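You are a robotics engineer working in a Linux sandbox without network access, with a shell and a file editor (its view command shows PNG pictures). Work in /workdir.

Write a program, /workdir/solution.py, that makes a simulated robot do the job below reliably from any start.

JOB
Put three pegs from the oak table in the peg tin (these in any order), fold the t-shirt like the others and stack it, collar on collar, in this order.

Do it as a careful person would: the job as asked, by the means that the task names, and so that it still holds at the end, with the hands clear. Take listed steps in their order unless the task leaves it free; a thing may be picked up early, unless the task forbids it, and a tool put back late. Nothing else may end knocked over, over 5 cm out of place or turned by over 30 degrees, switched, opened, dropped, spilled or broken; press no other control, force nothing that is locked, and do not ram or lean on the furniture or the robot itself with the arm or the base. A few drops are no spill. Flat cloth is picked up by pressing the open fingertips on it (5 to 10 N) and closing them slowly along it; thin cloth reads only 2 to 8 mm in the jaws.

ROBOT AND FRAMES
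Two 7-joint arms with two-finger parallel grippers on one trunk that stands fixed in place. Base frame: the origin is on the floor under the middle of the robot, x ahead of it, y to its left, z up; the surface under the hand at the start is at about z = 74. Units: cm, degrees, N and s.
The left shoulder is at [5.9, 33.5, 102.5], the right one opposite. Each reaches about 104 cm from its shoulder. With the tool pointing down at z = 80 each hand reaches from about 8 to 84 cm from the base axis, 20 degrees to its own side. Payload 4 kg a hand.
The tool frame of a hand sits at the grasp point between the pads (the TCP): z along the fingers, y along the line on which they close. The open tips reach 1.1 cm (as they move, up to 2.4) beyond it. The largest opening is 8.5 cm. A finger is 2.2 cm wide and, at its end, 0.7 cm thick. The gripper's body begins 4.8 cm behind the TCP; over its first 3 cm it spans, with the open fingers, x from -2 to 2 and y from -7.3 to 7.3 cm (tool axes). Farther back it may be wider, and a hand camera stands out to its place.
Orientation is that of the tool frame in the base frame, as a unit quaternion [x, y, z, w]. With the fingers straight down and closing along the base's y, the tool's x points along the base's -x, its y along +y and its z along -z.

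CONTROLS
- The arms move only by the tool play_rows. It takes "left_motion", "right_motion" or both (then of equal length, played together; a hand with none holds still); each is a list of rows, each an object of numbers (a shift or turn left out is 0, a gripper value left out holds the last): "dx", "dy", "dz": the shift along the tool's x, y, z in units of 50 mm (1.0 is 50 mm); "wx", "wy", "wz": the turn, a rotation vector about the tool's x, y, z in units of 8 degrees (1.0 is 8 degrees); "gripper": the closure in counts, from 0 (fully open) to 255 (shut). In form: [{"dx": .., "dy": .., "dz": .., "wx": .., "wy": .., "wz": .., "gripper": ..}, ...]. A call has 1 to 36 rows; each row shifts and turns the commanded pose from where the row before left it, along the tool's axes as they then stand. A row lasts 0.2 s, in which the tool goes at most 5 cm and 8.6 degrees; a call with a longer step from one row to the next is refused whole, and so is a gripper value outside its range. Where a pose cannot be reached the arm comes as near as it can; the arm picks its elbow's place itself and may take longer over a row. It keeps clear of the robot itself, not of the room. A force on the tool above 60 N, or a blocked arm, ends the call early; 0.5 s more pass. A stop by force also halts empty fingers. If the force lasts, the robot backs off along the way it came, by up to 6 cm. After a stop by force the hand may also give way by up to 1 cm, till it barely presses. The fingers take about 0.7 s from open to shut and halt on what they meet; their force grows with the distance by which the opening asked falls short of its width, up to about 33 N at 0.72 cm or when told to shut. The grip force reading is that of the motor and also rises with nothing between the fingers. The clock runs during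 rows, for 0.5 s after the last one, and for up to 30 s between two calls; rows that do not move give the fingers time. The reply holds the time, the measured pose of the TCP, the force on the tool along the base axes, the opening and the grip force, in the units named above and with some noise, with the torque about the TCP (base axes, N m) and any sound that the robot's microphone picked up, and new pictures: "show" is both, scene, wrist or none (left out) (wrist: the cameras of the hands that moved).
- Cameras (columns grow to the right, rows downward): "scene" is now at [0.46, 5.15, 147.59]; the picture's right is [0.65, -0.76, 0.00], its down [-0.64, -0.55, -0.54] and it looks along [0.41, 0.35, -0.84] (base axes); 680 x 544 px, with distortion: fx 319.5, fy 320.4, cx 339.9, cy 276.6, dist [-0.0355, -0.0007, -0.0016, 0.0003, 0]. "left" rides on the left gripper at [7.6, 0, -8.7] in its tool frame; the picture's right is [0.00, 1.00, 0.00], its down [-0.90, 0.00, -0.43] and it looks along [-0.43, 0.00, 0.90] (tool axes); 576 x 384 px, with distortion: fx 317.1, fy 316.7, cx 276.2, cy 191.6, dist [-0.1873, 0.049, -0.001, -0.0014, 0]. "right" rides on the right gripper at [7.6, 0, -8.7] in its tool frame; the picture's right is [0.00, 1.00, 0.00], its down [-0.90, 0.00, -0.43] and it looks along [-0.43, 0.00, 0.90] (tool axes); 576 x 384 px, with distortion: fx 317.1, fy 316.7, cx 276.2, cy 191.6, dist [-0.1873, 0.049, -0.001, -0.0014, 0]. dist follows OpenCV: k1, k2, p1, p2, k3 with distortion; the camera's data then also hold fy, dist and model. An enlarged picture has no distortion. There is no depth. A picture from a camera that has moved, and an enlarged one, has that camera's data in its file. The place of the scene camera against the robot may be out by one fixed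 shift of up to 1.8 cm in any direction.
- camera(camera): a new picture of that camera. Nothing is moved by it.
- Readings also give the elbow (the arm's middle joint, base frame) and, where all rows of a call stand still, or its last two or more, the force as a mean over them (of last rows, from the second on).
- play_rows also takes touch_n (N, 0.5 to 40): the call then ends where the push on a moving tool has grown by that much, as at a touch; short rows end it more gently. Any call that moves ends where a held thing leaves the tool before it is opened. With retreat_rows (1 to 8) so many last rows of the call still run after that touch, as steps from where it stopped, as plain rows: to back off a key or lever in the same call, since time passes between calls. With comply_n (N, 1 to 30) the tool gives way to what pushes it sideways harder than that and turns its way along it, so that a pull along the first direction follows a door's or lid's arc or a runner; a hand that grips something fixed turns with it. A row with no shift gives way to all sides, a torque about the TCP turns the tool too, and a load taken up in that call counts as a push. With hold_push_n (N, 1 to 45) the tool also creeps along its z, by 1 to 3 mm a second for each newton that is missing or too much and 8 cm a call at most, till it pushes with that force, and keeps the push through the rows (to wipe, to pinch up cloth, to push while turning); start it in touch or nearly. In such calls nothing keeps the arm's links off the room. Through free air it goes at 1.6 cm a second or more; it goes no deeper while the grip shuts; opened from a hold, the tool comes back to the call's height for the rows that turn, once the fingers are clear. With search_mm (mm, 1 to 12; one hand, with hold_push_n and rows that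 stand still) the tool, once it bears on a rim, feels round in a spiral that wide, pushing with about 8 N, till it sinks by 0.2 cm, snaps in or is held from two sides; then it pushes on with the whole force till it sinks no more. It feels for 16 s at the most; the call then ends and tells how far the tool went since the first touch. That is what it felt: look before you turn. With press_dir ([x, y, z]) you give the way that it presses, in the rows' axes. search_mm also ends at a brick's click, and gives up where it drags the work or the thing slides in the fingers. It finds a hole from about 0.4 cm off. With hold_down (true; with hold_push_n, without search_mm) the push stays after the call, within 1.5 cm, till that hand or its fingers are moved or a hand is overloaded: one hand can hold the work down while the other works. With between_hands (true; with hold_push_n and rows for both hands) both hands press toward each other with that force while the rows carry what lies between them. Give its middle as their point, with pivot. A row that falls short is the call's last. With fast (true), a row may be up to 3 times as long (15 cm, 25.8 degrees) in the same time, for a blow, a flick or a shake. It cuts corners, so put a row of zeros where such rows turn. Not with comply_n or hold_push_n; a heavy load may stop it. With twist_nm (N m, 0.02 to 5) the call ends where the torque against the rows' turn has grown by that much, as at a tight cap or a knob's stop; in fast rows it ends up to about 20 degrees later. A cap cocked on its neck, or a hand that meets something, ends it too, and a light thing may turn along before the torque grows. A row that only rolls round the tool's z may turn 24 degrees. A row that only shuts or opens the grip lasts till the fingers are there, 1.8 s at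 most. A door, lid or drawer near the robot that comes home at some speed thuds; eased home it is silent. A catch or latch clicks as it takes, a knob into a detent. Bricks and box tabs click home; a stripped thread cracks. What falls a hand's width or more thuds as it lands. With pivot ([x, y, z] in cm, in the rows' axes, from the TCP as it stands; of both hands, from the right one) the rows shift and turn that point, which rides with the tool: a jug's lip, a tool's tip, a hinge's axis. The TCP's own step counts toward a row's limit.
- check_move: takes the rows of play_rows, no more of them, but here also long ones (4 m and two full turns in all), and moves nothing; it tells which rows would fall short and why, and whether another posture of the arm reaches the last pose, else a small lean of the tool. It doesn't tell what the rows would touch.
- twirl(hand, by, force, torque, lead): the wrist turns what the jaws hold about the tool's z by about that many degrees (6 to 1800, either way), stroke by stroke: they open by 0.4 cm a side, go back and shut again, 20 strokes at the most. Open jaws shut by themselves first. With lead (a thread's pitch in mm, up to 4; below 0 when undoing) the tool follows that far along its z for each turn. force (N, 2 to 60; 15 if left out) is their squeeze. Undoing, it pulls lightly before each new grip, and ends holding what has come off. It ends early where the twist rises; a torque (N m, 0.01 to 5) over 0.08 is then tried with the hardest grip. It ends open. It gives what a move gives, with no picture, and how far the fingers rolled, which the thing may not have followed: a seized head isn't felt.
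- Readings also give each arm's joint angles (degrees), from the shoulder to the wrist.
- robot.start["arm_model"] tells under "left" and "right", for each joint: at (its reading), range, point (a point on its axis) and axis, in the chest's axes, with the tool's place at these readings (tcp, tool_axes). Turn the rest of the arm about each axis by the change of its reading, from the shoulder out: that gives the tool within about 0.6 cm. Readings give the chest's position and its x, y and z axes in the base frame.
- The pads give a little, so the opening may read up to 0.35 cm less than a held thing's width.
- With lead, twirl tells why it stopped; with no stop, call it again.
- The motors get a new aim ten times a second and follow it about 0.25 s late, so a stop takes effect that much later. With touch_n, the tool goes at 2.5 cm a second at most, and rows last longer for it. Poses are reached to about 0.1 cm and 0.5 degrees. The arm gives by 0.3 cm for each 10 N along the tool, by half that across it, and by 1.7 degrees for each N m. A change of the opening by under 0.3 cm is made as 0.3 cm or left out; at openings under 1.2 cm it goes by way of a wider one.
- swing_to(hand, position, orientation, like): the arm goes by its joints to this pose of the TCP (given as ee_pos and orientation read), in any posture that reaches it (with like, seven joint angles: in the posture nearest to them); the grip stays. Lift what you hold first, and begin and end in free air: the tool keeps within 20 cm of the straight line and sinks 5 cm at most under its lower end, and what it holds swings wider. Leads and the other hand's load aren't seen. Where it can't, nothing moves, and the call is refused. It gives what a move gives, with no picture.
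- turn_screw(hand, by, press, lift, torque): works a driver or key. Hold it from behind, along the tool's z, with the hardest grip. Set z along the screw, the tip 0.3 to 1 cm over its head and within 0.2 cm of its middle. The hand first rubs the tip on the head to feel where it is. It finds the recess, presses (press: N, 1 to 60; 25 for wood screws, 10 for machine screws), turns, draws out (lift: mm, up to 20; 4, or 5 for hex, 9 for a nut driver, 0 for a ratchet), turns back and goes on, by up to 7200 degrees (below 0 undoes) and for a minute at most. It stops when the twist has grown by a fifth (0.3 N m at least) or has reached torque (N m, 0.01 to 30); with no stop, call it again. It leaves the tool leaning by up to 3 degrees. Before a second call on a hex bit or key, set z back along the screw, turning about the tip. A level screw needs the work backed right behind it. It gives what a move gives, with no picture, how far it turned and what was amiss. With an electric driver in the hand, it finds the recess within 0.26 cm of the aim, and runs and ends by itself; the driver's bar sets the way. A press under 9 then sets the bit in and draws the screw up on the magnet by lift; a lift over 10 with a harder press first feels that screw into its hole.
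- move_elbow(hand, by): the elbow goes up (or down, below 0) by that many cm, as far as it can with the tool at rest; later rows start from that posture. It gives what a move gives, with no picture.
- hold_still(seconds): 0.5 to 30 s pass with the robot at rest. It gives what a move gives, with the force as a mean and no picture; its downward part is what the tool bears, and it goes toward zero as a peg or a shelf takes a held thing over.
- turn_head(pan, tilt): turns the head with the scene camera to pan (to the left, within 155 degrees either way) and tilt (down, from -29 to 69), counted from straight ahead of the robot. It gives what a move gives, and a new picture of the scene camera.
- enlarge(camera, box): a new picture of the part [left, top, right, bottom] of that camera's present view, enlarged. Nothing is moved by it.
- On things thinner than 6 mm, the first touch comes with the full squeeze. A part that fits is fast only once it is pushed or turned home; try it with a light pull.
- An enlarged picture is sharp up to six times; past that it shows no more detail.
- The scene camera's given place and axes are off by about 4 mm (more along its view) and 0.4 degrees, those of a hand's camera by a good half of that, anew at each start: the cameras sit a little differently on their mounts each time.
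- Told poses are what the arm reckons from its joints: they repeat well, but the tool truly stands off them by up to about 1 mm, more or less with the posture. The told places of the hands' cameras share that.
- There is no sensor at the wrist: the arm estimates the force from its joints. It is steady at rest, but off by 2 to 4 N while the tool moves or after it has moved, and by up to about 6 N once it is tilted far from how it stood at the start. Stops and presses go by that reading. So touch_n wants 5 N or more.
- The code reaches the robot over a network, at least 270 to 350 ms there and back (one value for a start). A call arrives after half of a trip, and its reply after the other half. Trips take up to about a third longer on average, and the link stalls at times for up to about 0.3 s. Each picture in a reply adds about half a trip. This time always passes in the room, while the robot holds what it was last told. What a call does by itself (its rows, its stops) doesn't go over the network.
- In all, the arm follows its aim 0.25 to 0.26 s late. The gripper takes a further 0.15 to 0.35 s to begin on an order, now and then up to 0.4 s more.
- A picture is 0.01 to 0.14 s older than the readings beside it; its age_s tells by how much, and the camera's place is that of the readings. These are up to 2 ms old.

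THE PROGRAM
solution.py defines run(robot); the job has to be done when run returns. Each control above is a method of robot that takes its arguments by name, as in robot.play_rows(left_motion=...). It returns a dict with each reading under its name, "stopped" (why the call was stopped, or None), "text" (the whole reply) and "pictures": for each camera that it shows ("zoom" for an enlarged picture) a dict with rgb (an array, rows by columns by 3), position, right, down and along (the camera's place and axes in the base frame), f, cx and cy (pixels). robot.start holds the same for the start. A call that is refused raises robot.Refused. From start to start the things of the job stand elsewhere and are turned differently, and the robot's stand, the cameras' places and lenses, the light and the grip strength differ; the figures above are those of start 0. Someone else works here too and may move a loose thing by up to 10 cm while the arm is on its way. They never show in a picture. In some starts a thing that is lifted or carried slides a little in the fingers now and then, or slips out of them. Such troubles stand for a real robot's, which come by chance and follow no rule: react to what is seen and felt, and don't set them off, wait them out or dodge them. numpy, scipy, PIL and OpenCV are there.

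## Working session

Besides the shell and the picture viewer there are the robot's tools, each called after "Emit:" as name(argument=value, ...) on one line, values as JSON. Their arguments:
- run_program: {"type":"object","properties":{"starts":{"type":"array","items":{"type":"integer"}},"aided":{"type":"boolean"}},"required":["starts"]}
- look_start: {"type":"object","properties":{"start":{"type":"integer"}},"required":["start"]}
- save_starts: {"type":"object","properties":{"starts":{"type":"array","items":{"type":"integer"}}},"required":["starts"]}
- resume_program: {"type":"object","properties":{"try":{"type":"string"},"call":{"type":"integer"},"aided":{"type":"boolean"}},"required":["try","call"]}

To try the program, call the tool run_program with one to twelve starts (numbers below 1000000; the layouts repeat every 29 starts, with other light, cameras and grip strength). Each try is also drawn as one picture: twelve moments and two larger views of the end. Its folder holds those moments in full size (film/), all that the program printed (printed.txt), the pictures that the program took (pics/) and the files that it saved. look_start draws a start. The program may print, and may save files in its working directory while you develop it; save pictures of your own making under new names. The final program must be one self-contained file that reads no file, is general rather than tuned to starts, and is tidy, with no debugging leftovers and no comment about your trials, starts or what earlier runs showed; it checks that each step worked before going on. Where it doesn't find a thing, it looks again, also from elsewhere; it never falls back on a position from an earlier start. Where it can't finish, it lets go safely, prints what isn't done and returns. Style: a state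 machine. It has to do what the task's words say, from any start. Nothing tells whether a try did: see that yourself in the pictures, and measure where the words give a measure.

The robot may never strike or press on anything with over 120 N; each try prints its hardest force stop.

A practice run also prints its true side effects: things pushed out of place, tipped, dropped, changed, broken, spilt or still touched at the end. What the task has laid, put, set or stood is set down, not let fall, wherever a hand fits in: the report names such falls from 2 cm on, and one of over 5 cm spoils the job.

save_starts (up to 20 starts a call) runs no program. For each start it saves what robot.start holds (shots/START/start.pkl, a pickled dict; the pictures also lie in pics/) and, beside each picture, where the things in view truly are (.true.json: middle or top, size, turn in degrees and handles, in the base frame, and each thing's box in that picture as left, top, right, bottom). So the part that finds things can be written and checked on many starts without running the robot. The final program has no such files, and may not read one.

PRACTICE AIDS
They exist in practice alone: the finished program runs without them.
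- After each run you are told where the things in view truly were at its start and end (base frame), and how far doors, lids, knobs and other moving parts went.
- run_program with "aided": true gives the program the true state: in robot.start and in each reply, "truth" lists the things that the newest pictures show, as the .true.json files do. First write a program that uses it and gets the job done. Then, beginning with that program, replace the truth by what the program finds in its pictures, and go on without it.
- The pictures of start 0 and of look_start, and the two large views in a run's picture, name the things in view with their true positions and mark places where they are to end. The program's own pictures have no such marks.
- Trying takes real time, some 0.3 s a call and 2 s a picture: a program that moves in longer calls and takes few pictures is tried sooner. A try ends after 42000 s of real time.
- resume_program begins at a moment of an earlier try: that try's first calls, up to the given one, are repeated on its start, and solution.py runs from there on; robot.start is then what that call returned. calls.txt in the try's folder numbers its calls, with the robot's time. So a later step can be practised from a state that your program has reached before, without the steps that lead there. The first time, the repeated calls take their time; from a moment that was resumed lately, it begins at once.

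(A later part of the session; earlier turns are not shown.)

```bash
cd /workdir; cat src/arms.py
```

```text
"""Put three pegs in the peg tin, then fold the t-shirt and stack it on the pile."""
from collections import namedtuple
from contextlib import suppress
from functools import partial
from itertools import product

import cv2
import numpy as np
from scipy import ndimage, optimize
from scipy.spatial.transform import Rotation

HANDS = ("left", "right")
SIDE = {"left": 1, "right": -1}
SHOULDER = {hand: np.array([6.0, 33.0 * SIDE[hand], 102.5]) for hand in HANDS}
UPPER_ARM, FOREARM, HAND_LENGTH = 42.1, 31.4, 33.35
FINGER = 2.4  # from the TCP to the ends of the shut fingers
TABLE = 74.0
UP = np.array([0.0, 0.0, 1.0])


class Trouble(Exception):
    """A step did not go as it should."""


# ---------------------------------------------------------------- geometry

def dot(first, second):
    return np.einsum("...i,...i->...", first, second)


def length(vector):
    return np.sqrt(dot(vector, vector))


def unit(vector):
    return vector / (length(vector)[..., None] + 1e-9)


def heading(degrees):
    return np.stack([np.cos(np.radians(degrees)), np.sin(np.radians(degrees))], axis=-1)


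def bearing(vector):
    return np.degrees(np.arctan2(vector[..., 1], vector[..., 0]))


def wrap(degrees, period=360.0):
    return (degrees + period / 2) % period - period / 2


def across(vector):
    """The vector turned a quarter turn to the left."""
    return np.stack([-vector[..., 1], vector[..., 0]], axis=-1)


def with_z(xy, z):
    return np.stack(np.broadcast_arrays(xy[..., 0], xy[..., 1], z), axis=-1)


def above(xy, height):
    """The point at a height over the table."""
    return with_z(xy, TABLE + height)


def grid(*ranges):
    """Every combination of the ranges' values, one flat array for each range."""
    return [values.ravel() for values in np.meshgrid(*ranges, indexing="ij")]


def straight(points):
    """The ends of the straight line through a row of points, and the most by which a point misses it."""
    shares = np.linspace(0, 1, len(points))
    slope, start = np.polyfit(shares, points, 1)
    return start, start + slope, length(points - start - shares[:, None] * slope).max()


def over(value, easy, limit):
    """A cost that is zero as far as `easy`, one at `limit` and steep beyond it."""
    share = np.maximum((value - easy) / (limit - easy), 0)
    return np.minimum(share, 1) ** 3 + 30 * np.maximum(share - 1, 0)


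# ---------------------------------------------------------------- postures

# The fingertips' place, the way the fingers point, and the bearing of the camera's side of the hand.
Posture = namedtuple("Posture", "tip pointing yaw cost opening", defaults=(0.0, None))


def aim(direction, lean):
    """Straight down, leant toward a bearing."""
    return with_z(heading(direction) * np.sin(np.radians(lean))[..., None], -np.cos(np.radians(lean)))


def camera_side(pointing, yaw):
    level = with_z(heading(yaw), 0.0)
    return unit(level - pointing * dot(level, pointing)[..., None])


def tool_axes(posture):
    side = camera_side(posture.pointing, posture.yaw)
    return Rotation.from_matrix(np.column_stack([side, np.cross(posture.pointing, side), posture.pointing]))


def outward(hand, tip):
    return bearing(tip[..., :2] - SHOULDER[hand][:2])


def arm_joints(hand, tip, pointing):
    """The elbow, held upright, and the wrist."""
    wrist = tip - HAND_LENGTH * pointing
    span, along = length(wrist - SHOULDER[hand])[..., None], unit(wrist - SHOULDER[hand])
    out = np.minimum((span ** 2 + UPPER_ARM ** 2 - FOREARM ** 2) / (2 * span), UPPER_ARM)
    return SHOULDER[hand] + along * out + unit(UP - along * along[..., 2:]) * np.sqrt(UPPER_ARM ** 2 - out ** 2), wrist


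def effort(hand, tip, pointing, yaw, other=None):
    """How near a posture comes to the arm's limits, to the table and to the other hand's fingertips."""
    elbow, wrist = arm_joints(hand, tip, pointing)
    reach, forearm = wrist - SHOULDER[hand], unit(wrist - elbow)
    span, swing = length(reach), bearing(reach)
    camera = tip + 7.6 * camera_side(pointing, yaw) - 11.1 * pointing
    out = unit(reach[..., :2])
    slopes = [np.degrees(np.arctan2(dot(link[..., :2], out), -link[..., 2])) for link in (forearm, pointing)]
    lean = np.degrees(np.arccos(-pointing[..., 2]))
    cost = (over(span, 60, 71.5) + over(span, 38, 31) + over(-SIDE[hand] * swing, 55, 82)
            + over(dot(forearm, pointing), 0.1, -0.3) + over(slopes[0] - slopes[1], 30, -25)
            + over(abs(yaw - swing), 100, 160) + over(lean - 4 * (tip[..., 2] - TABLE), 22, 53)
            + over(camera[..., 2] - TABLE, 9, 6))
    if other is not None:
        apart = (other - tip)[..., :2]
        room = np.maximum(length(apart) / 2, length(apart) - 11)
        for point, radius, margin in ((camera, 3, 3), (tip - 12 * pointing, 4.5, 2), (wrist, 5, 7)):
            cost = cost + over(room - radius - dot((point - tip)[..., :2], unit(apart)), margin, 0.3)
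    return cost


def cheapest(tip, pointings, yaws, costs):
    """The best of the postures that lie along the last axis of the costs."""
    pick = costs.argmin(axis=-1)[..., None]
    pointing = np.take_along_axis(np.broadcast_to(pointings, costs.shape + (3,)), pick[..., None], -2)[..., 0, :]
    return Posture(tip, pointing, np.take_along_axis(np.broadcast_to(yaws, costs.shape), pick, -1)[..., 0], costs.min(axis=-1))


def hold_posture(hand, tip, yaw, other=None, wish=None):
    """The easiest posture with a given yaw; `wish` is a way that the fingers should point if they can."""
    swerves, leans = grid(np.arange(-150.0, 181, 30), np.array([0.0, 8, 16, 24, 32, 39, 46, 52, 59, 67, 75, 82, 88]))
    useful = np.where(leans == 0, swerves == 0, (leans < 35) | (abs(swerves) < 70))
    yaw, out = np.asarray(yaw)[..., None], outward(hand, tip)[..., None]
    pointings = aim(out + swerves[useful], leans[useful])
    costs = effort(hand, tip[..., None, :], pointings, yaw, None if other is None else other[..., None, :])
    costs += 0.3 * length(pointings - aim(out, 18)) ** 2 if wish is None else length(pointings - wish[..., None, :]) ** 2
    return cheapest(tip, pointings, yaw, costs)


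def pinch_posture(hand, tip, ridge, skew, other=None, steep=80, flips=(0.0, 180.0)):
    """The easiest posture with level fingertips that pinch up a ridge along a bearing, give or take `skew`.

    A lean of `steep` costs one; `flips` are the ends of the ridge that the camera may face.
    """
    skews, flips, leans = grid(np.linspace(-1, 1, 5), np.array(flips), np.array([-22.0, -15, -7, 0, 9, 17, 24, 30, 36, 42, 48]))
    out = outward(hand, tip)[..., None]
    yaws = out + wrap(np.asarray(ridge)[..., None] + flips + skews * skew - out)
    pointings = aim(yaws, leans)
    costs = effort(hand, tip[..., None, :], pointings, yaws, None if other is None else other[..., None, :])
    costs += 0.5 * skews ** 2 + (leans / steep) ** 2 + 0.1 * ((yaws - out) / 90) ** 2
    return cheapest(tip, pointings, yaws, costs)


def crowding(postures):
    """How near the arms come to each other."""
    if len(postures) < 2:
        return 0.0
    points = []
    for hand, posture in postures.items():
        elbow, wrist = arm_joints(hand, posture.tip, posture.pointing)
        links = ((SHOULDER[hand], elbow), (elbow, wrist), (wrist, posture.tip - 9 * posture.pointing))
        points.append(np.stack([a + (b - a) * share for a, b in links for share in (0, 0.25, 0.5, 0.75)], axis=-2))
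    return over(length(points[0][..., None, :] - points[1][..., None, :, :]).min(axis=(-1, -2)), 22, 12.5)


def total(postures):
    return sum(posture.cost for posture in postures.values()) + crowding(postures)


# ---------------------------------------------------------------- arms

class Arms:
    """Moves the hands through postures and keeps the newest readings."""

    def __init__(self, robot):
        self.robot = robot
        self.now = dict(robot.start)

    def call(self, control, **arguments):
        try:
            reply = getattr(self.robot, control)(**arguments)
        except self.robot.Refused as refusal:
            raise Trouble(f"{control} was refused: {refusal}") from refusal
        self.now.update(reply)
        return reply

    def axes(self, hand):
        return Rotation.from_quat(self.now[hand + "_orientation"])

    def tip(self, hand):
        return self.now[hand + "_ee_pos"] + self.axes(hand).apply(FINGER * UP)

    def posture(self, hand):
        _, closing, pointing = self.axes(hand).as_matrix().T
        out = outward(hand, self.tip(hand))
        return Posture(self.tip(hand), pointing, out + wrap(bearing(closing) + 90 - out))

    def opening(self, hand):
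        return self.now[hand + "_opening"]

    def rows(self, stations, pace):
        """Rows that take the hands from station to station in step with each other."""
        poses = {hand: (self.tip(hand), self.axes(hand)) for hand in stations[0]}
        rows = {hand: [] for hand in poses}
        for station in stations:
            legs, count = {}, 1
            for hand, (tip, axes) in poses.items():
                shift, turn = station[hand].tip - tip, (axes.inv() * tool_axes(station[hand])).as_rotvec()
                far = length(shift) + FINGER * length(turn[:2])
                count = max(count, int(np.ceil(max(far / 4.9 / pace, np.degrees(length(turn)) / 8.4 / max(pace, 1)))))
                legs[hand] = shift, turn
            for hand, (shift, turn) in legs.items():
                step = Rotation.from_rotvec(turn / count)
                for _ in range(count):
                    tip, axes = poses[hand]
                    poses[hand] = tip + shift / count, axes * step
                    along = axes.inv().apply(shift / count) + FINGER * (UP - step.apply(UP))
                    row = dict(zip(("dx", "dy", "dz", "wx", "wy", "wz"), [*along / 5, *np.degrees(turn) / count / 8]))
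                    if station[hand].opening is not None:
                        row["gripper"] = closure(station[hand].opening)
                    rows[hand].append({name: float(value) for name, value in row.items()})
        return rows

    def move(self, stations, pace=1.0, **options):
        """Play the stations, each a posture for every moving hand. Tells whether a touch ended the move."""
        rows = self.rows(stations, pace)
        if pace > 1:
            options["fast"] = True
        for first in range(0, len(next(iter(rows.values()))), 36):
            reply = self.call("play_rows", **{hand + "_motion": rows[hand][first:first + 36] for hand in rows}, **options)
            if reply["stopped"] and "touch_n" in options and "left the tool" not in reply["stopped"]:
                return True
            if reply["stopped"] or "out of reach" in reply["text"]:
                raise Trouble(reply["stopped"] or "a hand fell short")
        return False

    def grip(self, hands, opening):
        self.call("play_rows", **{hand + "_motion": [{"gripper": closure(opening)}] for hand in hands})

    def arcs(self, goals, opening=None):
        """Stations that take the hands round their shoulders to the goals' places and yaws."""
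        stations = [{} for _ in range(4)]
        for hand, goal in goals.items():
            start, end = (np.array([outward(hand, p.tip), length((p.tip - SHOULDER[hand])[:2]), p.tip[2], p.yaw])
                          for p in (self.posture(hand), goal))
            for index, station in enumerate(stations, 1):
                angle, radius, z, yaw = start + (end - start) * index / len(stations)
                tip = with_z(SHOULDER[hand][:2] + radius * heading(angle), z)
                others = [other.tip for name, other in goals.items() if name != hand and index == len(stations)]
                station[hand] = hold_posture(hand, tip, yaw, *others)._replace(opening=opening)
        return stations

    @staticmethod
    def parking(hand):
        tip = above(SHOULDER[hand][:2] + 46 * heading(72.0 * SIDE[hand]), 30)
        return hold_posture(hand, tip, outward(hand, tip))

    def parked(self, hand):
        return length(self.tip(hand) - self.parking(hand).tip) < 2

    def reset(self, hand):
        """Swing to the parking place with the elbow upright."""
        goal = self.parking(hand)
        self.call("swing_to", hand=hand, position=(goal.tip - FINGER * goal.pointing).tolist(),
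                  orientation=tool_axes(goal).as_quat().tolist(), like=[-72, 21, 0, 77, 0, 82, 0])

    def park(self):
        """Raise the hands and take them out to the sides, clear of the head's view."""
        away = {hand: self.posture(hand) for hand in HANDS if not self.parked(hand)}
        if away:
            tips = {hand: with_z(now.tip, max(now.tip[2], TABLE + 15)) for hand, now in away.items()}
            with suppress(Trouble):
                self.move([{hand: hold_posture(hand, tips[hand], now.yaw, partner(tips, hand)) for hand, now in away.items()}], 1.5)
                self.move(self.arcs({hand: self.parking(hand) for hand in away}), 1.5)
        for hand in sorted(HANDS, key=lambda name: -SIDE[name] * self.tip(name)[1]):
            if not self.parked(hand) or max(abs(self.now[hand + "_joint angles"][joint]) for joint in (2, 4)) > 30:
                self.reset(hand)


def closure(opening):
    return float(255 * (1 - opening / 8.5))


def partner(places, hand):
    """The other hand's place, if it has one."""
    return next((place for name, place in places.items() if name != hand), None)
```

```bash
cd /workdir; cat src/view.py src/scene.py src/shirt.py
```

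```text
# ---------------------------------------------------------------- pictures

CELL = 0.25  # the side of one cell of the plan view
PLAN = np.stack(np.meshgrid(np.arange(12.0, 120.0, CELL), np.arange(-90.0, 100.0, CELL), indexing="ij"), axis=-1)


def sample(field, xy):
    """The values of a plan-view field at places on the table."""
    index = np.rint((np.asarray(xy)[..., :2] - PLAN[0, 0]) / CELL).astype(int)
    return field[np.clip(index[..., 0], 0, len(PLAN) - 1), np.clip(index[..., 1], 0, PLAN.shape[1] - 1)]


def smooth_sample(field, xy):
    return ndimage.map_coordinates(field, np.moveaxis((xy - PLAN[0, 0]) / CELL, -1, 0), order=1, mode="nearest")


def filled(polygon):
    """The plan-view mask of a polygon."""
    corners = np.rint((np.asarray(polygon)[:, 1::-1] - PLAN[0, 0, ::-1]) / CELL).astype(np.int32)
    return cv2.fillPoly(np.zeros(PLAN.shape[:2], np.uint8), [corners], 1) > 0


def depth(mask):
    """How far inside the mask each cell lies; negative outside."""
    inside, outside = (cv2.distanceTransform(part.astype(np.uint8), cv2.DIST_L2, 5) for part in (mask, ~mask))
    return np.where(mask, inside - 0.5, 0.5 - outside) * CELL


def opened(mask, radius):
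    return depth(depth(mask) > radius) > -radius


def closed(mask, radius):
    return ~opened(~mask, radius)


def pieces(mask, least_area):
    """The connected parts of a mask, the largest first."""
    labels, _ = ndimage.label(mask)
    areas = np.bincount(labels.ravel())[1:] * CELL ** 2
    return [labels == index + 1 for index in np.argsort(-areas) if areas[index] >= least_area]


def outline(mask):
    """The outer edge of a mask as a ring of places."""
    contours, _ = cv2.findContours(mask.astype(np.uint8), cv2.RETR_EXTERNAL, cv2.CHAIN_APPROX_NONE)
    ring = max(contours, key=len)[:, 0, ::-1] * CELL + PLAN[0, 0]
    return ndimage.gaussian_filter1d(ring, 1.5, axis=0, mode="wrap")


def placed(points, origin, angle):
    """Points given in a frame whose first axis has this bearing, as places on the table."""
    points, axis = np.asarray(points, float), heading(angle)[..., None, :]
    return origin[..., None, :] + points[..., :1] * axis + points[..., 1:] * across(axis)


def rectangle(centre, angle, size):
    return placed(np.array([[1, 1], [-1, 1], [-1, -1], [1, -1]]) * np.asarray(size) / 2, centre, angle)


def fit(field, shape, guess, prior=lambda _: ()):
    """The numbers that put the points of shape(numbers) where the field is zero, and the points' mean miss."""
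    def misses(change):
        return np.append(smooth_sample(field, shape(guess + change)), prior(guess + change))

    change = optimize.least_squares(lambda x: misses(x - 100), np.full(len(guess), 100.0), loss="cauchy", f_scale=0.6,
                                    diff_step=1e-3, max_nfev=40).x - 100
    return guess + change, np.minimum(abs(smooth_sample(field, shape(guess + change))), 4).mean()


class View:
    """A picture with the place of its camera."""

    def __init__(self, picture, correction=0.0):
        self.rgb = np.asarray(picture["rgb"])
        self.position = np.asarray(picture["position"], float) + correction
        self.axes = np.array([picture["right"], picture["down"], picture["along"]], float)
        self.focal = np.array([picture["f"], picture.get("fy") or picture["f"]])
        self.centre = np.array([picture["cx"], picture["cy"]])
        self.lens = np.zeros(5) if picture.get("dist") is None else picture["dist"]

    def pixels(self, points):
        local = (np.asarray(points, float) - self.position) @ self.axes.T
        x, y = np.moveaxis(local[..., :2] / np.maximum(local[..., 2:], 1e-3), -1, 0)
        k1, k2, p1, p2, _ = self.lens
        square = np.minimum(x * x + y * y, 2.5)
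        gain = 1 + k1 * square + k2 * square ** 2
        bent = np.stack([x * gain + 2 * p1 * x * y + p2 * (square + 2 * x * x),
                         y * gain + 2 * p2 * x * y + p1 * (square + 2 * y * y)], axis=-1)
        return self.centre + self.focal * bent

    def ray(self, pixel):
        """The way to what a pixel of an enlarged picture shows."""
        return unit(np.append((pixel - self.centre) / self.focal, 1) @ self.axes)

    def behind(self, points):
        """The places on the table that these points hide."""
        return (self.position + (points - self.position) * (self.position[2] - TABLE) / (self.position - points)[..., 2:])[..., :2]

    def plan(self, height):
        """The picture as seen from straight above at a height over the table; black where nothing is seen."""
        pixels = np.clip(self.pixels(above(PLAN, height)), -9, 9000).astype(np.float32)
        return cv2.remap(self.rgb, pixels, None, cv2.INTER_LINEAR).astype(np.float32)


# ---------------------------------------------------------------- the table and the rigid things on it

TABLE_SIZE = np.array([72.0, 100.0])
PILE_SIZE, PILE_HEIGHT = np.array([23.0, 20.6]), 3.7  # without the collar, which stands out
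TIN_SIZE, TIN_HEIGHT = np.array([15.0, 10.0]), 4.5
PEG_WIDTH = 1.6
Place = namedtuple("Place", "centre angle")


def blueness(picture):
    return np.log((picture[..., 2] + 3) / (picture[..., 0] + 3))


def find_table(view):
    """The middle of the rectangle of the table's size that holds the blue tin and has an edge along each side."""
    plan = view.plan(0)
    seen = depth(plan.sum(axis=-1) > 0) > 1.5
    shades = np.log(plan + 3) @ np.array([[0.3, -1.0], [0.3, 0.0], [0.3, 1.0]])
    rows, columns = (TABLE_SIZE / CELL).astype(int)
    blue = depth(seen & (shades[..., 1] > np.median(shades[seen][:, 1]) + 1.15)) > -3
    score = 0.04 * np.minimum(ndimage.uniform_filter(blue * TABLE_SIZE.prod(), (rows, columns), mode="constant") / 400, 1)
    for axis, (run, apart) in enumerate(((columns, rows), (rows, columns))):
        slopes = ndimage.gaussian_filter(shades, np.roll([1.2, 20], axis), order=np.roll([1, 0], axis), axes=(0, 1))
        edges = ndimage.maximum_filter1d(np.minimum(length(slopes), 0.03) * seen, 5, axis)
        lines = ndimage.gaussian_filter1d(ndimage.uniform_filter1d(edges, run, 1 - axis, mode="constant"), 2, axis)
        score = score + sum(ndimage.shift(lines, np.roll([way * apart // 2, 0], axis), order=0) for way in (-1, 1))
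    return PLAN[np.unravel_index(np.argmax(score * (abs(PLAN[..., 0] - 65) < 20)), score.shape)]


def box_outline(view, centre, angle, size, height):
    """Places along the outline of a box as the camera sees it against the table."""
    corners = rectangle(centre, angle, size)
    points = []
    for start, end in zip(corners, np.roll(corners, -1, axis=0)):
        edge = start + (end - start) * np.linspace(0.2, 0.8, 7)[:, None]
        side_shows = dot(across(start - end), view.position[:2] - start) > 0
        points.append(view.behind(above(edge, 0 if side_shows else height)))
    return np.concatenate(points)


def fit_box(view, mask, size, height, guesses):
    """The place of a box that best explains a mask, and the mean miss of its outline."""
    field = depth(mask)
    fits = [fit(field, lambda x: box_outline(view, x[:2], x[2], size, height), np.append(*guess)) for guess in guesses]
    numbers, miss = min(fits, key=lambda result: result[1])
    return Place(numbers[:2], numbers[2]), miss


def turned_guesses(view, mask, height):
    middle = PLAN[mask].mean(axis=0)
    middle += (view.position[:2] - middle) * height / 2 / (view.position[2] - TABLE)
    return [Place(middle, angle) for angle in range(0, 180, 30)]


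def tin_below(view, expected):
    """The tin's place in a close picture from above, found by its rim; None where it does not show."""
    plan = view.plan(TIN_HEIGHT)
    blue = opened((blueness(plan) > 0.6) & (plan[..., 2] > 25) & (length(PLAN - expected.centre) < 19), 0.1)
    parts = pieces(closed(blue, 1.5), 35)
    if not parts:
        return None
    hull = filled(cv2.convexHull(PLAN[parts[0]].astype(np.float32))[:, 0])
    corners = rectangle(np.zeros(2), 0.0, TIN_SIZE)
    rim = np.concatenate([corners + (np.roll(corners, 1, axis=0) - corners) * share for share in np.linspace(0.15, 0.85, 9)])
    numbers, miss = fit(depth(hull), lambda x: placed(rim, x[:2], x[2]), np.append(PLAN[hull].mean(axis=0), expected.angle))
    return Place(numbers[:2], numbers[2]) if miss < 1.2 else None


def find_pegs(view, bare, clear):
    """The pegs on the bare part of the table, the clearest first. A peg is a bar lighter than the wood on both sides."""
    plan = view.plan(PEG_WIDTH / 2)
    light = np.log(plan[..., :2].mean(axis=-1) + 3)
    shade = ndimage.grey_closing(light, 4)
    blue = blueness(plan)
    bare = bare & (depth(plan.sum(axis=-1) > 0) > 1)
    if not bare.any():
        return []
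    wood = bare & (blue < np.median(blue[bare]) + 0.4) & (shade > np.median(shade[bare]) - 0.5)
    ground = ndimage.gaussian_filter(shade * wood, 16) / (ndimage.gaussian_filter(1.0 * wood, 16) + 1e-6)
    glow = np.float32((np.clip(shade - ground, -0.03, 0.4) + 0.6 * np.minimum(shade - ndimage.grey_opening(light, 4), 0.5)) * wood)
    cells = np.stack(np.meshgrid(*[np.arange(-28, 29) * CELL] * 2, indexing="ij"), axis=-1)
    angles, scores = np.arange(0.0, 180, 5), []
    for angle in angles:
        along, aside = dot(cells, heading(angle)), dot(cells, heading(angle + 90))
        bar, flank = abs(aside) < 0.55, (abs(along) < 5) & (abs(abs(aside) - 2) < 0.7)
        parts = [bar & (abs(along - middle) < 1.6) for middle in (-3.2, 0, 3.2)]
        parts += [flank & (aside < 0), flank & (aside > 0), bar & (abs(abs(along) - 6) < 0.8)]
        means = np.array([cv2.filter2D(glow, -1, np.float32(part / part.sum())) for part in parts])
        scores.append((means[:3].min(axis=0) + means[:3].mean(axis=0)) / 2 - means[3:].max(axis=0))
    best, turn = np.max(scores, axis=0), np.argmax(scores, axis=0)
    peaks = np.argwhere((best == ndimage.maximum_filter(best, 21)) & (best > clear))
    return [Place(PLAN[cell], angles[turn[cell]]) for cell in sorted(map(tuple, peaks), key=lambda cell: -best[cell])]


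def fingertip_ray(view, tip, axes):
    """The way in which an enlarged picture shows the ends of a hand's shut fingers against the wood."""
    picture = ndimage.gaussian_filter(view.rgb.astype(float), 1.5, axes=(0, 1))
    pixels = np.stack(np.meshgrid(np.arange(picture.shape[1]), np.arange(picture.shape[0])), axis=-1)
    expected = view.pixels(tip)
    near = length(pixels - expected) < 5 * view.focal[0] / length(tip - view.position)
    light = picture.mean(axis=-1) / np.median(picture[near].mean(axis=-1))
    labels, count = ndimage.label(near & ((light < 0.45) | (light < 0.85) & (blueness(picture) > np.median(blueness(picture[near])) + 0.45)))
    if count == 0:
        raise Trouble("the fingers are not in the picture")
    finger = pixels[labels == 1 + np.bincount(labels.ravel())[1:].argmax()]
    ways = heading(bearing(expected - view.pixels(tip - axes.apply(UP))) + np.array([-35, 35]))
    corners = view.pixels(tip + axes.apply(with_z(rectangle(np.zeros(2), 0.0, (2.1, 1.3)), 0.0)))
    return view.ray(expected + np.linalg.solve(ways, (finger @ ways.T).max(axis=0) - (corners @ ways.T).max(axis=0)))


class Scene:
    """What one picture shows on the table. Colour tells wood, white cloth, its stripes and the blue tin apart."""

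    def __init__(self, view, table):
        self.view, self.plan = view, view.plan(0)
        self.top = filled(rectangle(table, 0.0, TABLE_SIZE))
        light = self.plan.mean(axis=-1)
        blue = blueness(self.plan)
        inner = (depth(self.top) > 3) & (light > 0)
        wood = inner & (blue < np.percentile(blue[inner], 25) + 0.3)
        self.blue = np.where((depth(self.top) > -3.5) & (light > 8), blue - np.median(blue[wood]), 0)
        self.light = light / np.median(light[wood])
        self.tin_mask = self.find_tin_mask()
        white = (self.blue > 0.43) & (self.light > 0.22) & (depth(self.tin_mask) < -0.8)
        self.white = opened(ndimage.binary_fill_holes(closed(opened(white, 0.2), 0.4)), 0.4)
        self.stripes = self.white & (self.blue > np.median(self.blue[self.white]) + 0.11) if self.white.any() else self.white

    def find_tin_mask(self):
        hulls = [filled(cv2.convexHull(outline(piece).astype(np.float32))[:, 0])
                 for piece in pieces(closed((self.blue > 1.15) & (self.light < 0.9), 0.4), 15)]
        fits = [hull for hull in hulls if 130 < hull.sum() * CELL ** 2 < 330]
        return max(fits, key=lambda hull: self.blue[hull].mean(), default=np.zeros_like(self.top))

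    def tin(self):
        if not self.tin_mask.any():
            return None
        place, miss = fit_box(self.view, self.tin_mask, TIN_SIZE, TIN_HEIGHT, turned_guesses(self.view, self.tin_mask, TIN_HEIGHT))
        return place if miss < 0.8 else None

    def pile(self, last=None):
        """The pile's place; its angle is the way to the collar, the end without stripes."""
        found = []
        for piece in pieces(self.white, 400):
            guesses = turned_guesses(self.view, piece, PILE_HEIGHT) + [last] * (last is not None)
            place, miss = fit_box(self.view, piece, PILE_SIZE, PILE_HEIGHT, guesses)
            marks = PLAN[self.stripes & self.covered(place, PILE_SIZE, PILE_HEIGHT) & (depth(piece) > 1)]
            if miss < 0.8 and len(marks) * CELL ** 2 > 8:
                to_collar = self.view.behind(above(place.centre, PILE_HEIGHT)) - np.median(marks, axis=0)
                angle = place.angle + 90 * np.rint(wrap(bearing(to_collar) - place.angle) / 90)
                found.append(fit_box(self.view, piece, PILE_SIZE, PILE_HEIGHT, [Place(place.centre, wrap(angle))]))
        return min(found, key=lambda result: result[1])[0] if found else None

    def covered(self, place, size, height):
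        corners = rectangle(*place, size)
        points = np.concatenate([corners, self.view.behind(above(corners, height))])
        return filled(cv2.convexHull(points.astype(np.float32))[:, 0])

    def bare(self):
        """The part of the table that is neither cloth nor tin."""
        taken = np.any([self.tin_mask, *pieces(self.white, 60)], axis=0)
        return (depth(self.top) > 0.7) & (depth(taken) < -1.0)


# ---------------------------------------------------------------- the shirt

SHIRT_LENGTH, HALF_WIDTH = 49.5, 17.3
# Half of the flat shirt's outline, from the hem's middle toward the collar and out to the side.
HALF_OUTLINE = np.array([[0, 0], [0, 17.3], [29.3, 17.3], [28.5, 21.3], [37.5, 26.5], [43.7, 15.5], [47.6, 6.8], [49.5, 5.5], [47.7, 0]])
Hem = namedtuple("Hem", "middle angle half_width slant")


def both_sides(points):
    return np.concatenate([points, np.asarray(points) * [1, -1]])


def hem_points(hem, reach):
    """Places along the hem and this far up both sides."""
    up = np.linspace(2.5, reach, 8)
    sides = [np.stack([up, way * hem.half_width + up * np.tan(np.radians(hem.slant))], axis=-1) for way in (1, -1)]
    edge = np.stack([np.zeros(12), np.linspace(-0.88, 0.88, 12) * hem.half_width], axis=-1)
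    return placed(np.concatenate([edge, *sides]), hem.middle, hem.angle)


class Shirt:
    """The loose shirt's outline, taken at the height at which its edge lies."""

    def __init__(self, scene, mask, height):
        seen_at = scene.view.behind(above(PLAN, height))
        self.mask, self.shade = sample(mask, seen_at), np.log(sample(scene.light, seen_at) + 0.05)
        self.field, self.ring = depth(self.mask), outline(self.mask)
        self.area, self.centre = self.mask.sum() * CELL ** 2, PLAN[self.mask].mean(axis=0)
        self.stripes = PLAN[sample(scene.stripes, seen_at) & (self.field > 1.5)]

    def face_up(self):
        return len(self.stripes) * CELL ** 2 > 60

    def inside(self, point, margin):
        """The nearest place with this much cloth all round it."""
        places = PLAN[self.field >= min(margin, self.field.max())]
        return places[length(places - point).argmin()]

    def extreme(self, direction):
        return self.ring[dot(self.ring, direction).argmax()]

    def peak(self):
        """The best end to take a heap by: one that sticks far out and lies smooth, as a sleeve or a corner does."""
        out = -sample(depth(opened(self.mask, min(4.5, self.field.max() - 0.5))), self.ring)
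        ends = np.flatnonzero(out == ndimage.maximum_filter1d(out, 31, mode="wrap"))
        patches = [self.shade[(self.field > 0.8) & (length(PLAN - self.ring[end]) < 3.5)] for end in ends]
        return self.ring[ends[np.argmax(out[ends] / [0.02 + (patch.std() if len(patch) > 8 else 1) for patch in patches])]]

    def crossing(self, point, direction):
        """Where a line through a place on the cloth leaves it, behind and ahead."""
        ends = []
        for way in (-1, 1):
            steps = point + way * np.arange(0, 70, 0.1)[:, None] * direction
            ends.append(steps[np.argmax(smooth_sample(self.field, steps) < 0)])
        return np.array(ends)

    def hem(self):
        """The hem, where it lies straight with both corners out; else None."""
        corner, angle = grid(np.arange(0, len(self.ring), 4), np.arange(0.0, 360, 4))
        middles = self.ring[corner] + HALF_WIDTH * heading(angle + 90)
        points = placed(hem_points(Hem(np.zeros(2), 0.0, HALF_WIDTH, 0.0), 18), middles, angle)
        beside = placed(both_sides([[up, HALF_WIDTH + 4] for up in range(-2, 19, 2)]), middles, angle)
        misses = (np.minimum(abs(sample(self.field, points)), 4).mean(axis=-1) + 0.3 * sample(self.mask, beside).sum(axis=-1)
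                  + 9 * (sample(self.field, middles + 12 * heading(angle)) < 7))
        best = misses.argmin()
        numbers, miss = fit(self.field, lambda x: hem_points(Hem(x[:2], *x[2:]), 21), np.array([*middles[best], angle[best], HALF_WIDTH, 0]),
                            lambda x: [0.5 * (x[3] - HALF_WIDTH), 0.05 * x[4]])
        hem = Hem(numbers[:2], *numbers[2:])
        corners = placed(both_sides([[0, hem.half_width]]), hem.middle, hem.angle)
        self.hem_miss = miss, misses[best], sample(self.field, corners).min()
        return hem if miss < 0.6 and misses[best] < 1.3 and 15 < hem.half_width < 19 and sample(self.field, corners).min() > -2.6 else None

    def collar(self, hem):
        """The place of the collar's top, where both shoulders lie flat at a shirt's length from the hem; else None."""
        out = np.linspace(0, 16, 14)
        shape = both_sides(np.stack([np.interp(out, HALF_OUTLINE[:3:-1, 1], HALF_OUTLINE[:3:-1, 0]) - SHIRT_LENGTH, out], axis=-1))
        way = hem.angle + hem.slant
        top = self.crossing(hem.middle + 10 * heading(way), heading(way))[1] + 1.5 * heading(way)
        numbers, miss = min((fit(self.field, lambda x: placed(shape, x[:2], x[2]), np.append(top + aside * heading(way + 90), way),
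                                 lambda x: [0.04 * (x[2] - way)]) for aside in (-4, 0, 4)), key=lambda result: result[1])
        self.collar_miss = miss, length(numbers[:2] - hem.middle)
        return Place(numbers[:2], numbers[2]) if miss < 0.8 and 44 < length(numbers[:2] - hem.middle) < 53 else None
```

```bash
cd /workdir; cat src/plan.py
```

```text
# ---------------------------------------------------------------- choosing hands, postures and places

OUT_OF_REACH = 4.0  # a pair of postures that costs more than this cannot be taken
PEG_LEANS = np.arange(-15.0, 50, 5)
FOLD_WIDTH, FOLD_TAPER = 20.4, 1.0  # between the side folds, and how much less at each shoulder
STACK_INSET = 3.6  # from the strip's edges to the pinches that take the side flaps with them

# Pinching postures by hand, and the line between them: its middle, its bearing toward the first hand, its length.
Grip = namedtuple("Grip", "postures middle angle span")
# The line's middle, bearing and height at each stop of its way; `back` is the bearing in which the cloth trails.
Lay = namedtuple("Lay", "cost grip stops back")
# How far each place is from what the cloth must keep off, and from what the hands must.
Room = namedtuple("Room", "cloth hands")


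def peg_postures(hand, place, slant, steepest):
    """For each of PEG_LEANS, the easiest posture with the jaws across a peg at this place, give or take `slant`."""
    slants, flips = grid(np.linspace(-1, 1, 7), np.array([0.0, 180.0]))
    tip, out = above(place.centre, 0.3)[..., None, :], outward(hand, place.centre)[..., None, None]
    yaws = out + wrap(np.asarray(place.angle)[..., None, None] + flips + slants * slant - out)
    pointings = aim(yaws, PEG_LEANS[:, None])
    costs = sum(effort(hand, tip[..., None, :] + rise * UP, pointings, yaws) for rise in (0, 7)) / 2
    return cheapest(tip, pointings, yaws, costs + 0.7 * slants ** 2 + over(abs(PEG_LEANS[:, None]), 0, steepest))


def peg_carries(start, end, steepest):
    """By hand, the postures that pick a peg up and that put it down. The same lean at both keeps it level."""
    return {hand: (peg_postures(hand, start, 40, 50), peg_postures(hand, end, 0, steepest)) for hand in HANDS}


def carry_cost(carries):
    return np.min([pick.cost + put.cost for pick, put in carries.values()], axis=(0, -1))


def best_carry(carries):
    hand = min(carries, key=lambda name: carry_cost({name: carries[name]}))
    lean = np.argmin(sum(posture.cost for posture in carries[hand]))
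    return hand, *(Posture(posture.tip[0], posture.pointing[lean], posture.yaw[lean]) for posture in carries[hand])


def peg_way(hand, start, end, bare, heights):
    """Stations that carry a peg low and, where there is room, over bare wood, so that a slip does no harm.

    `bare` tells how far each place is from the cloth and the table's edges; `heights` how high the peg must be there.
    """
    first, last, shares = start.tip[:2], end.tip[:2], np.linspace(0, 1, 17)[:, None, None]
    vias = np.concatenate([PLAN[::16, ::16][bare[::16, ::16] > 3], [(first + last) / 2]])
    ways = np.concatenate([first + (vias - first) * shares[:-1], vias + (last - vias) * shares])
    steps, yaws = length(np.diff(ways, axis=0)), np.linspace(start.yaw, end.yaw, len(ways))
    risks = np.clip(8 - sample(bare, ways), 0, 12) / 2 + 3 * np.maximum(40 - length(ways - SHOULDER[hand][:2]), 0) / 10
    way = ways[:, (steps * (1 + risks[1:])).sum(axis=0).argmin()]
    tips, lean = above(way, ndimage.maximum_filter1d(sample(heights, way), 7)), np.degrees(np.arcsin(dot(end.pointing[:2], heading(end.yaw))))
    return [{hand: hold_posture(hand, tip, yaw, wish=aim(yaw, lean))} for tip, yaw in zip(tips[:-1:4], yaws[:-1:4])] + [{hand: end._replace(tip=tips[-1])}]


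def take(order, first, second, skew):
    """The grip of these hands on two places, or of one hand on the first place with the second toward the cloth."""
    if len(order) == 1:
        angle = bearing(first - second) + 90
        return Grip({order[0]: pinch_posture(order[0], above(first, 0), angle, skew)}, first, angle, 0.0)
    tips, angle = dict(zip(order, (above(first, 0), above(second, 0)))), bearing(first - second)
    postures = {hand: pinch_posture(hand, tips[hand], angle, skew, partner(tips, hand)) for hand in order}
    return Grip(postures, (first + second) / 2, angle, length(first - second))


def grips(first, second, skew, orders=(HANDS, HANDS[::-1])):
    """The grips on two places that are in reach."""
    options = [take(order, first, second, skew) for order in orders]
    return [grip for grip in options if total(grip.postures) < OUT_OF_REACH]


def grip_cost(first, second, skew):
    return np.minimum(*(total(take(order, first, second, skew).postures) for order in (HANDS, HANDS[::-1])))


def station(grip, middle, angle, height, wish=None):
    """The hands' postures with their line at a place, bearing and height."""
    tips = {hand: above(middle + way * grip.span / 2 * heading(angle), height) for hand, way in zip(grip.postures, (1, -1))}
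    return {hand: hold_posture(hand, tip, grip.postures[hand].yaw + angle - grip.angle, partner(tips, hand), wish)
            for hand, tip in tips.items()}


def trailing(back):
    """Fingers that point back at the cloth they draw, so that the pinched edge falls forward when let go."""
    return aim(back, 26)


def best_lay(grip, stops, back, cost):
    """The easiest of several ways, given side by side in the arrays."""
    stops = [(middle + np.zeros((len(cost), 2)), angle + np.zeros(len(cost)), height) for middle, angle, height in stops]
    back = back + np.zeros(len(cost))
    for stop in stops[:-2]:
        cost = cost + 0.6 * total(station(grip, *stop))
    cost = cost + total(grip.postures) + total(station(grip, *stops[-1], trailing(back)))
    best = cost.argmin()
    return Lay(cost[best], grip, [(middle[best], angle[best], height) for middle, angle, height in stops], back[best])


def cramped(room, cloth, hands):
    """The cost of cloth and of low hands at these places."""
    return 5 * over(-sample(room.cloth, cloth), -4, 3).mean(axis=-1) + over(-sample(room.hands, hands), -6.5, -3.5).max(axis=-1)


def spread(grip, room, footprint, sides, ahead):
    """Plan to hang the cloth from a grip and to draw it out on the table.

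    `footprint` is half the cloth's outline, back from the hands and to the side; `sides` are the sides of the hands'
    line on which it may trail; ahead(first, second, back) is the cost of going on from where the hands end.
    """
    drop = footprint[:, 0].max()
    backs, shares = grid(np.linspace(0, drop + 4, 7), np.linspace(-1, 1, 5))
    cloth = np.stack([backs, shares * np.interp(backs, *footprint.T)], axis=-1)
    low_hands = both_sides([[back, grip.span / 2 + 1.5] for back in (-6, 0, 5)])
    middles = PLAN[::14, ::14][room.cloth[::14, ::14] > 2]
    chosen = []
    for turn, side in zip(*grid(np.arange(-120.0, 121, 15), sides)):
        angle, back = grip.angle + turn, grip.angle + turn + 90 * side
        ends = placed(both_sides([[0, grip.span / 2], [drop + 4, grip.span / 2]]), middles, back)
        fits = cramped(room, placed(cloth, middles, back), placed(low_hands, middles, back)) + 0.2 * (turn / 90) ** 2
        shoulders = np.repeat([SHOULDER[hand][:2] for hand in (list(grip.postures) * 2)[:2][::-side]], 2, axis=0)
        rough = fits + (over(length(ends - shoulders), 60, 98) + over(length(ends - shoulders), 45, 20)).mean(axis=-1)
        chosen += [(*middles[index], angle, back, fits[index]) for index in np.argsort(rough)[:36] if rough[index] < 12]
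    if not chosen:
        raise Trouble("there is no room to lay the shirt out")
    x, y, angle, back, cost = np.array(chosen).T
    middle = np.stack([x, y], axis=-1)
    start, half = middle + (drop + 4) * heading(back), grip.span / 2 * heading(angle)
    stops = [(grip.middle, grip.angle, 9), (0.55 * grip.middle + 0.45 * start, 0.6 * grip.angle + 0.4 * angle, 0.75 * drop),
             (start, angle, drop + 2), ((start + middle) / 2, angle, drop / 2 + 1), (middle + 4 * heading(back), angle, 3.5),
             (middle, angle, 1.0)]
    return best_lay(grip, stops, back, cost + ahead(middle + half, middle - half, back))


def tuck(grip, room, inward, height, least_draw, ahead):
    """Plan to lift a fold line till the side beyond it hangs, and to lay the line out again over that side."""
    draw, aside, turn = grid(least_draw + np.array([0, 3, 6, 10, 14, 18]), np.array([-0.35, 0, 0.35]), np.array([-1, -0.5, 0, 0.5, 1]))
    turn = turn * np.minimum(2 * (draw - least_draw), 20)
    middle = grip.middle - draw[:, None] * heading(inward) + (aside * (draw - least_draw))[:, None] * heading(grip.angle)
    angle, half = grip.angle + turn, grip.span / 2 * heading(grip.angle + turn)
    edge = placed(np.linspace([-grip.span / 2 - 4, 0], [grip.span / 2 + 4, 0], 7), middle, angle)
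    cost = cramped(room, edge, placed(both_sides([[0, grip.span / 2], [-6, grip.span / 2]]), middle, inward + turn)) + 0.03 * draw + 0.015 * abs(turn) + 0.5 * abs(aside)
    stops = [(grip.middle + share * height * heading(inward), grip.angle, rise)
             for share, rise in ((0.3, 0.5 * height), (0.9, height), (0.5, 0.56 * height), (0.12, 3.0))] + [(middle, angle, 1.0)]
    return best_lay(grip, stops, inward + turn, cost + ahead(middle + half, middle - half, inward + turn))


def stack_grip(middle, collar, pile, width=FOLD_WIDTH, flips=((0.0, 180.0),) * 2):
    """A grip on a strip's half line, as upright as can be; `collar` is the bearing of its collar end."""
    order, span = HANDS if dot(heading(pile.angle), pile.centre) > 0 else HANDS[::-1], width - 2 * STACK_INSET
    tips = {hand: above(middle + way * span / 2 * heading(collar + 90), 0) for hand, way in zip(order, (1, -1))}
    postures = {hand: pinch_posture(hand, tips[hand], collar + 90, 8, partner(tips, hand), 22, flip) for hand, flip in zip(order, flips)}
    return Grip(postures, middle, collar + 90, span)


def stack_cost(middle, collar, pile):
    return total(stack_grip(middle, collar, pile).postures) + over(abs(wrap(collar - pile.angle)), 20, 110)


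def stack(grip, pile):
    """Plan to hang the strip by its half line and to draw it over the pile from the collar's end."""
    angle, back = grip.angle + wrap(pile.angle + 90 - grip.angle), heading(pile.angle)
    end, short = pile.centre - (PILE_SIZE[0] / 2 - 1.3) * back, np.arange(0.0, 6)
    run, hang = (25.5 - short)[:, None], PILE_HEIGHT + SHIRT_LENGTH / 2
    stops = [(grip.middle, grip.angle, 14), (grip.middle, grip.angle, hang + 1.5),
             ((grip.middle + end + run * back) / 2, (grip.angle + angle) / 2, hang + 1.5), (end + run * back, angle, hang + 0.5),
             (end + np.minimum(run, 23.5) * back, angle, hang - 3), (end + 13 * back, angle, PILE_HEIGHT + 12),
             (end + 2.5 * back, angle, PILE_HEIGHT + 3.5), (end, angle, PILE_HEIGHT + 1.8)]
    return best_lay(grip, stops, pile.angle, 0.4 * short)


# ---- what each way of laying the shirt leaves to do

def after_heap(first, _, back):
    return grip_cost(first, first + 48 * heading(back), 45)


def after_pair(first, second, back):
    apexes = [(first + second) / 2 + share * (first - second) + 31 * heading(back) for share in (-0.2, 0.1)]
    return np.mean([grip_cost(first, apex, 45) for apex in apexes], axis=0)


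def after_corners(first, second, back):
    far, half = (first + second) / 2 + 37 * heading(back), 16 * unit(first - second)
    return (grip_cost(far + half, far - half, 30) + grip_cost(second, second + 32 * heading(back), 30)) / 2


def side_line(hem_middle, collar, aside):
    """The two pinches of a side fold of a flat shirt: at the shoulder and at the hem."""
    points = placed([[44, aside], [1.5, aside]], hem_middle, collar)
    return points[..., 0, :], points[..., 1, :]


def after_hem(pile, first, second, back):
    middle, half, costs = (first + second) / 2, FOLD_WIDTH / 2, []
    for way in (1, -1):
        other = [grip_cost(*side_line(middle, back, way * (draw - half)), 18) + 0.04 * draw for draw in (2, 11)]
        costs.append(grip_cost(*side_line(middle, back, way * half), 18) + np.minimum(*other))
    strips = [stack_cost(middle + 24 * heading(back) + aside * heading(back + 90), back, pile) + 0.04 * abs(aside) for aside in (-8, 0, 8)]
    return np.min(costs, axis=0) + np.min(strips, axis=0)


def after_shoulders(pile, first, second, back):
    hem = 44 * heading(back)
    return after_hem(pile, first + hem, second + hem, back + 180)


def after_first_side(pile, shoulder, hem, back):
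    over_there = FOLD_WIDTH * heading(back)
    strips = [after_second_side(pile, shoulder + share * over_there, hem + share * over_there, back + 180) + share / 2 for share in (1, 1.4)]
    return grip_cost(shoulder + over_there, hem + over_there, 18) + np.minimum(*strips)


def after_second_side(pile, shoulder, hem, back):
    return stack_cost((shoulder + hem) / 2 + FOLD_WIDTH / 2 * heading(back), bearing(shoulder - hem), pile)
```

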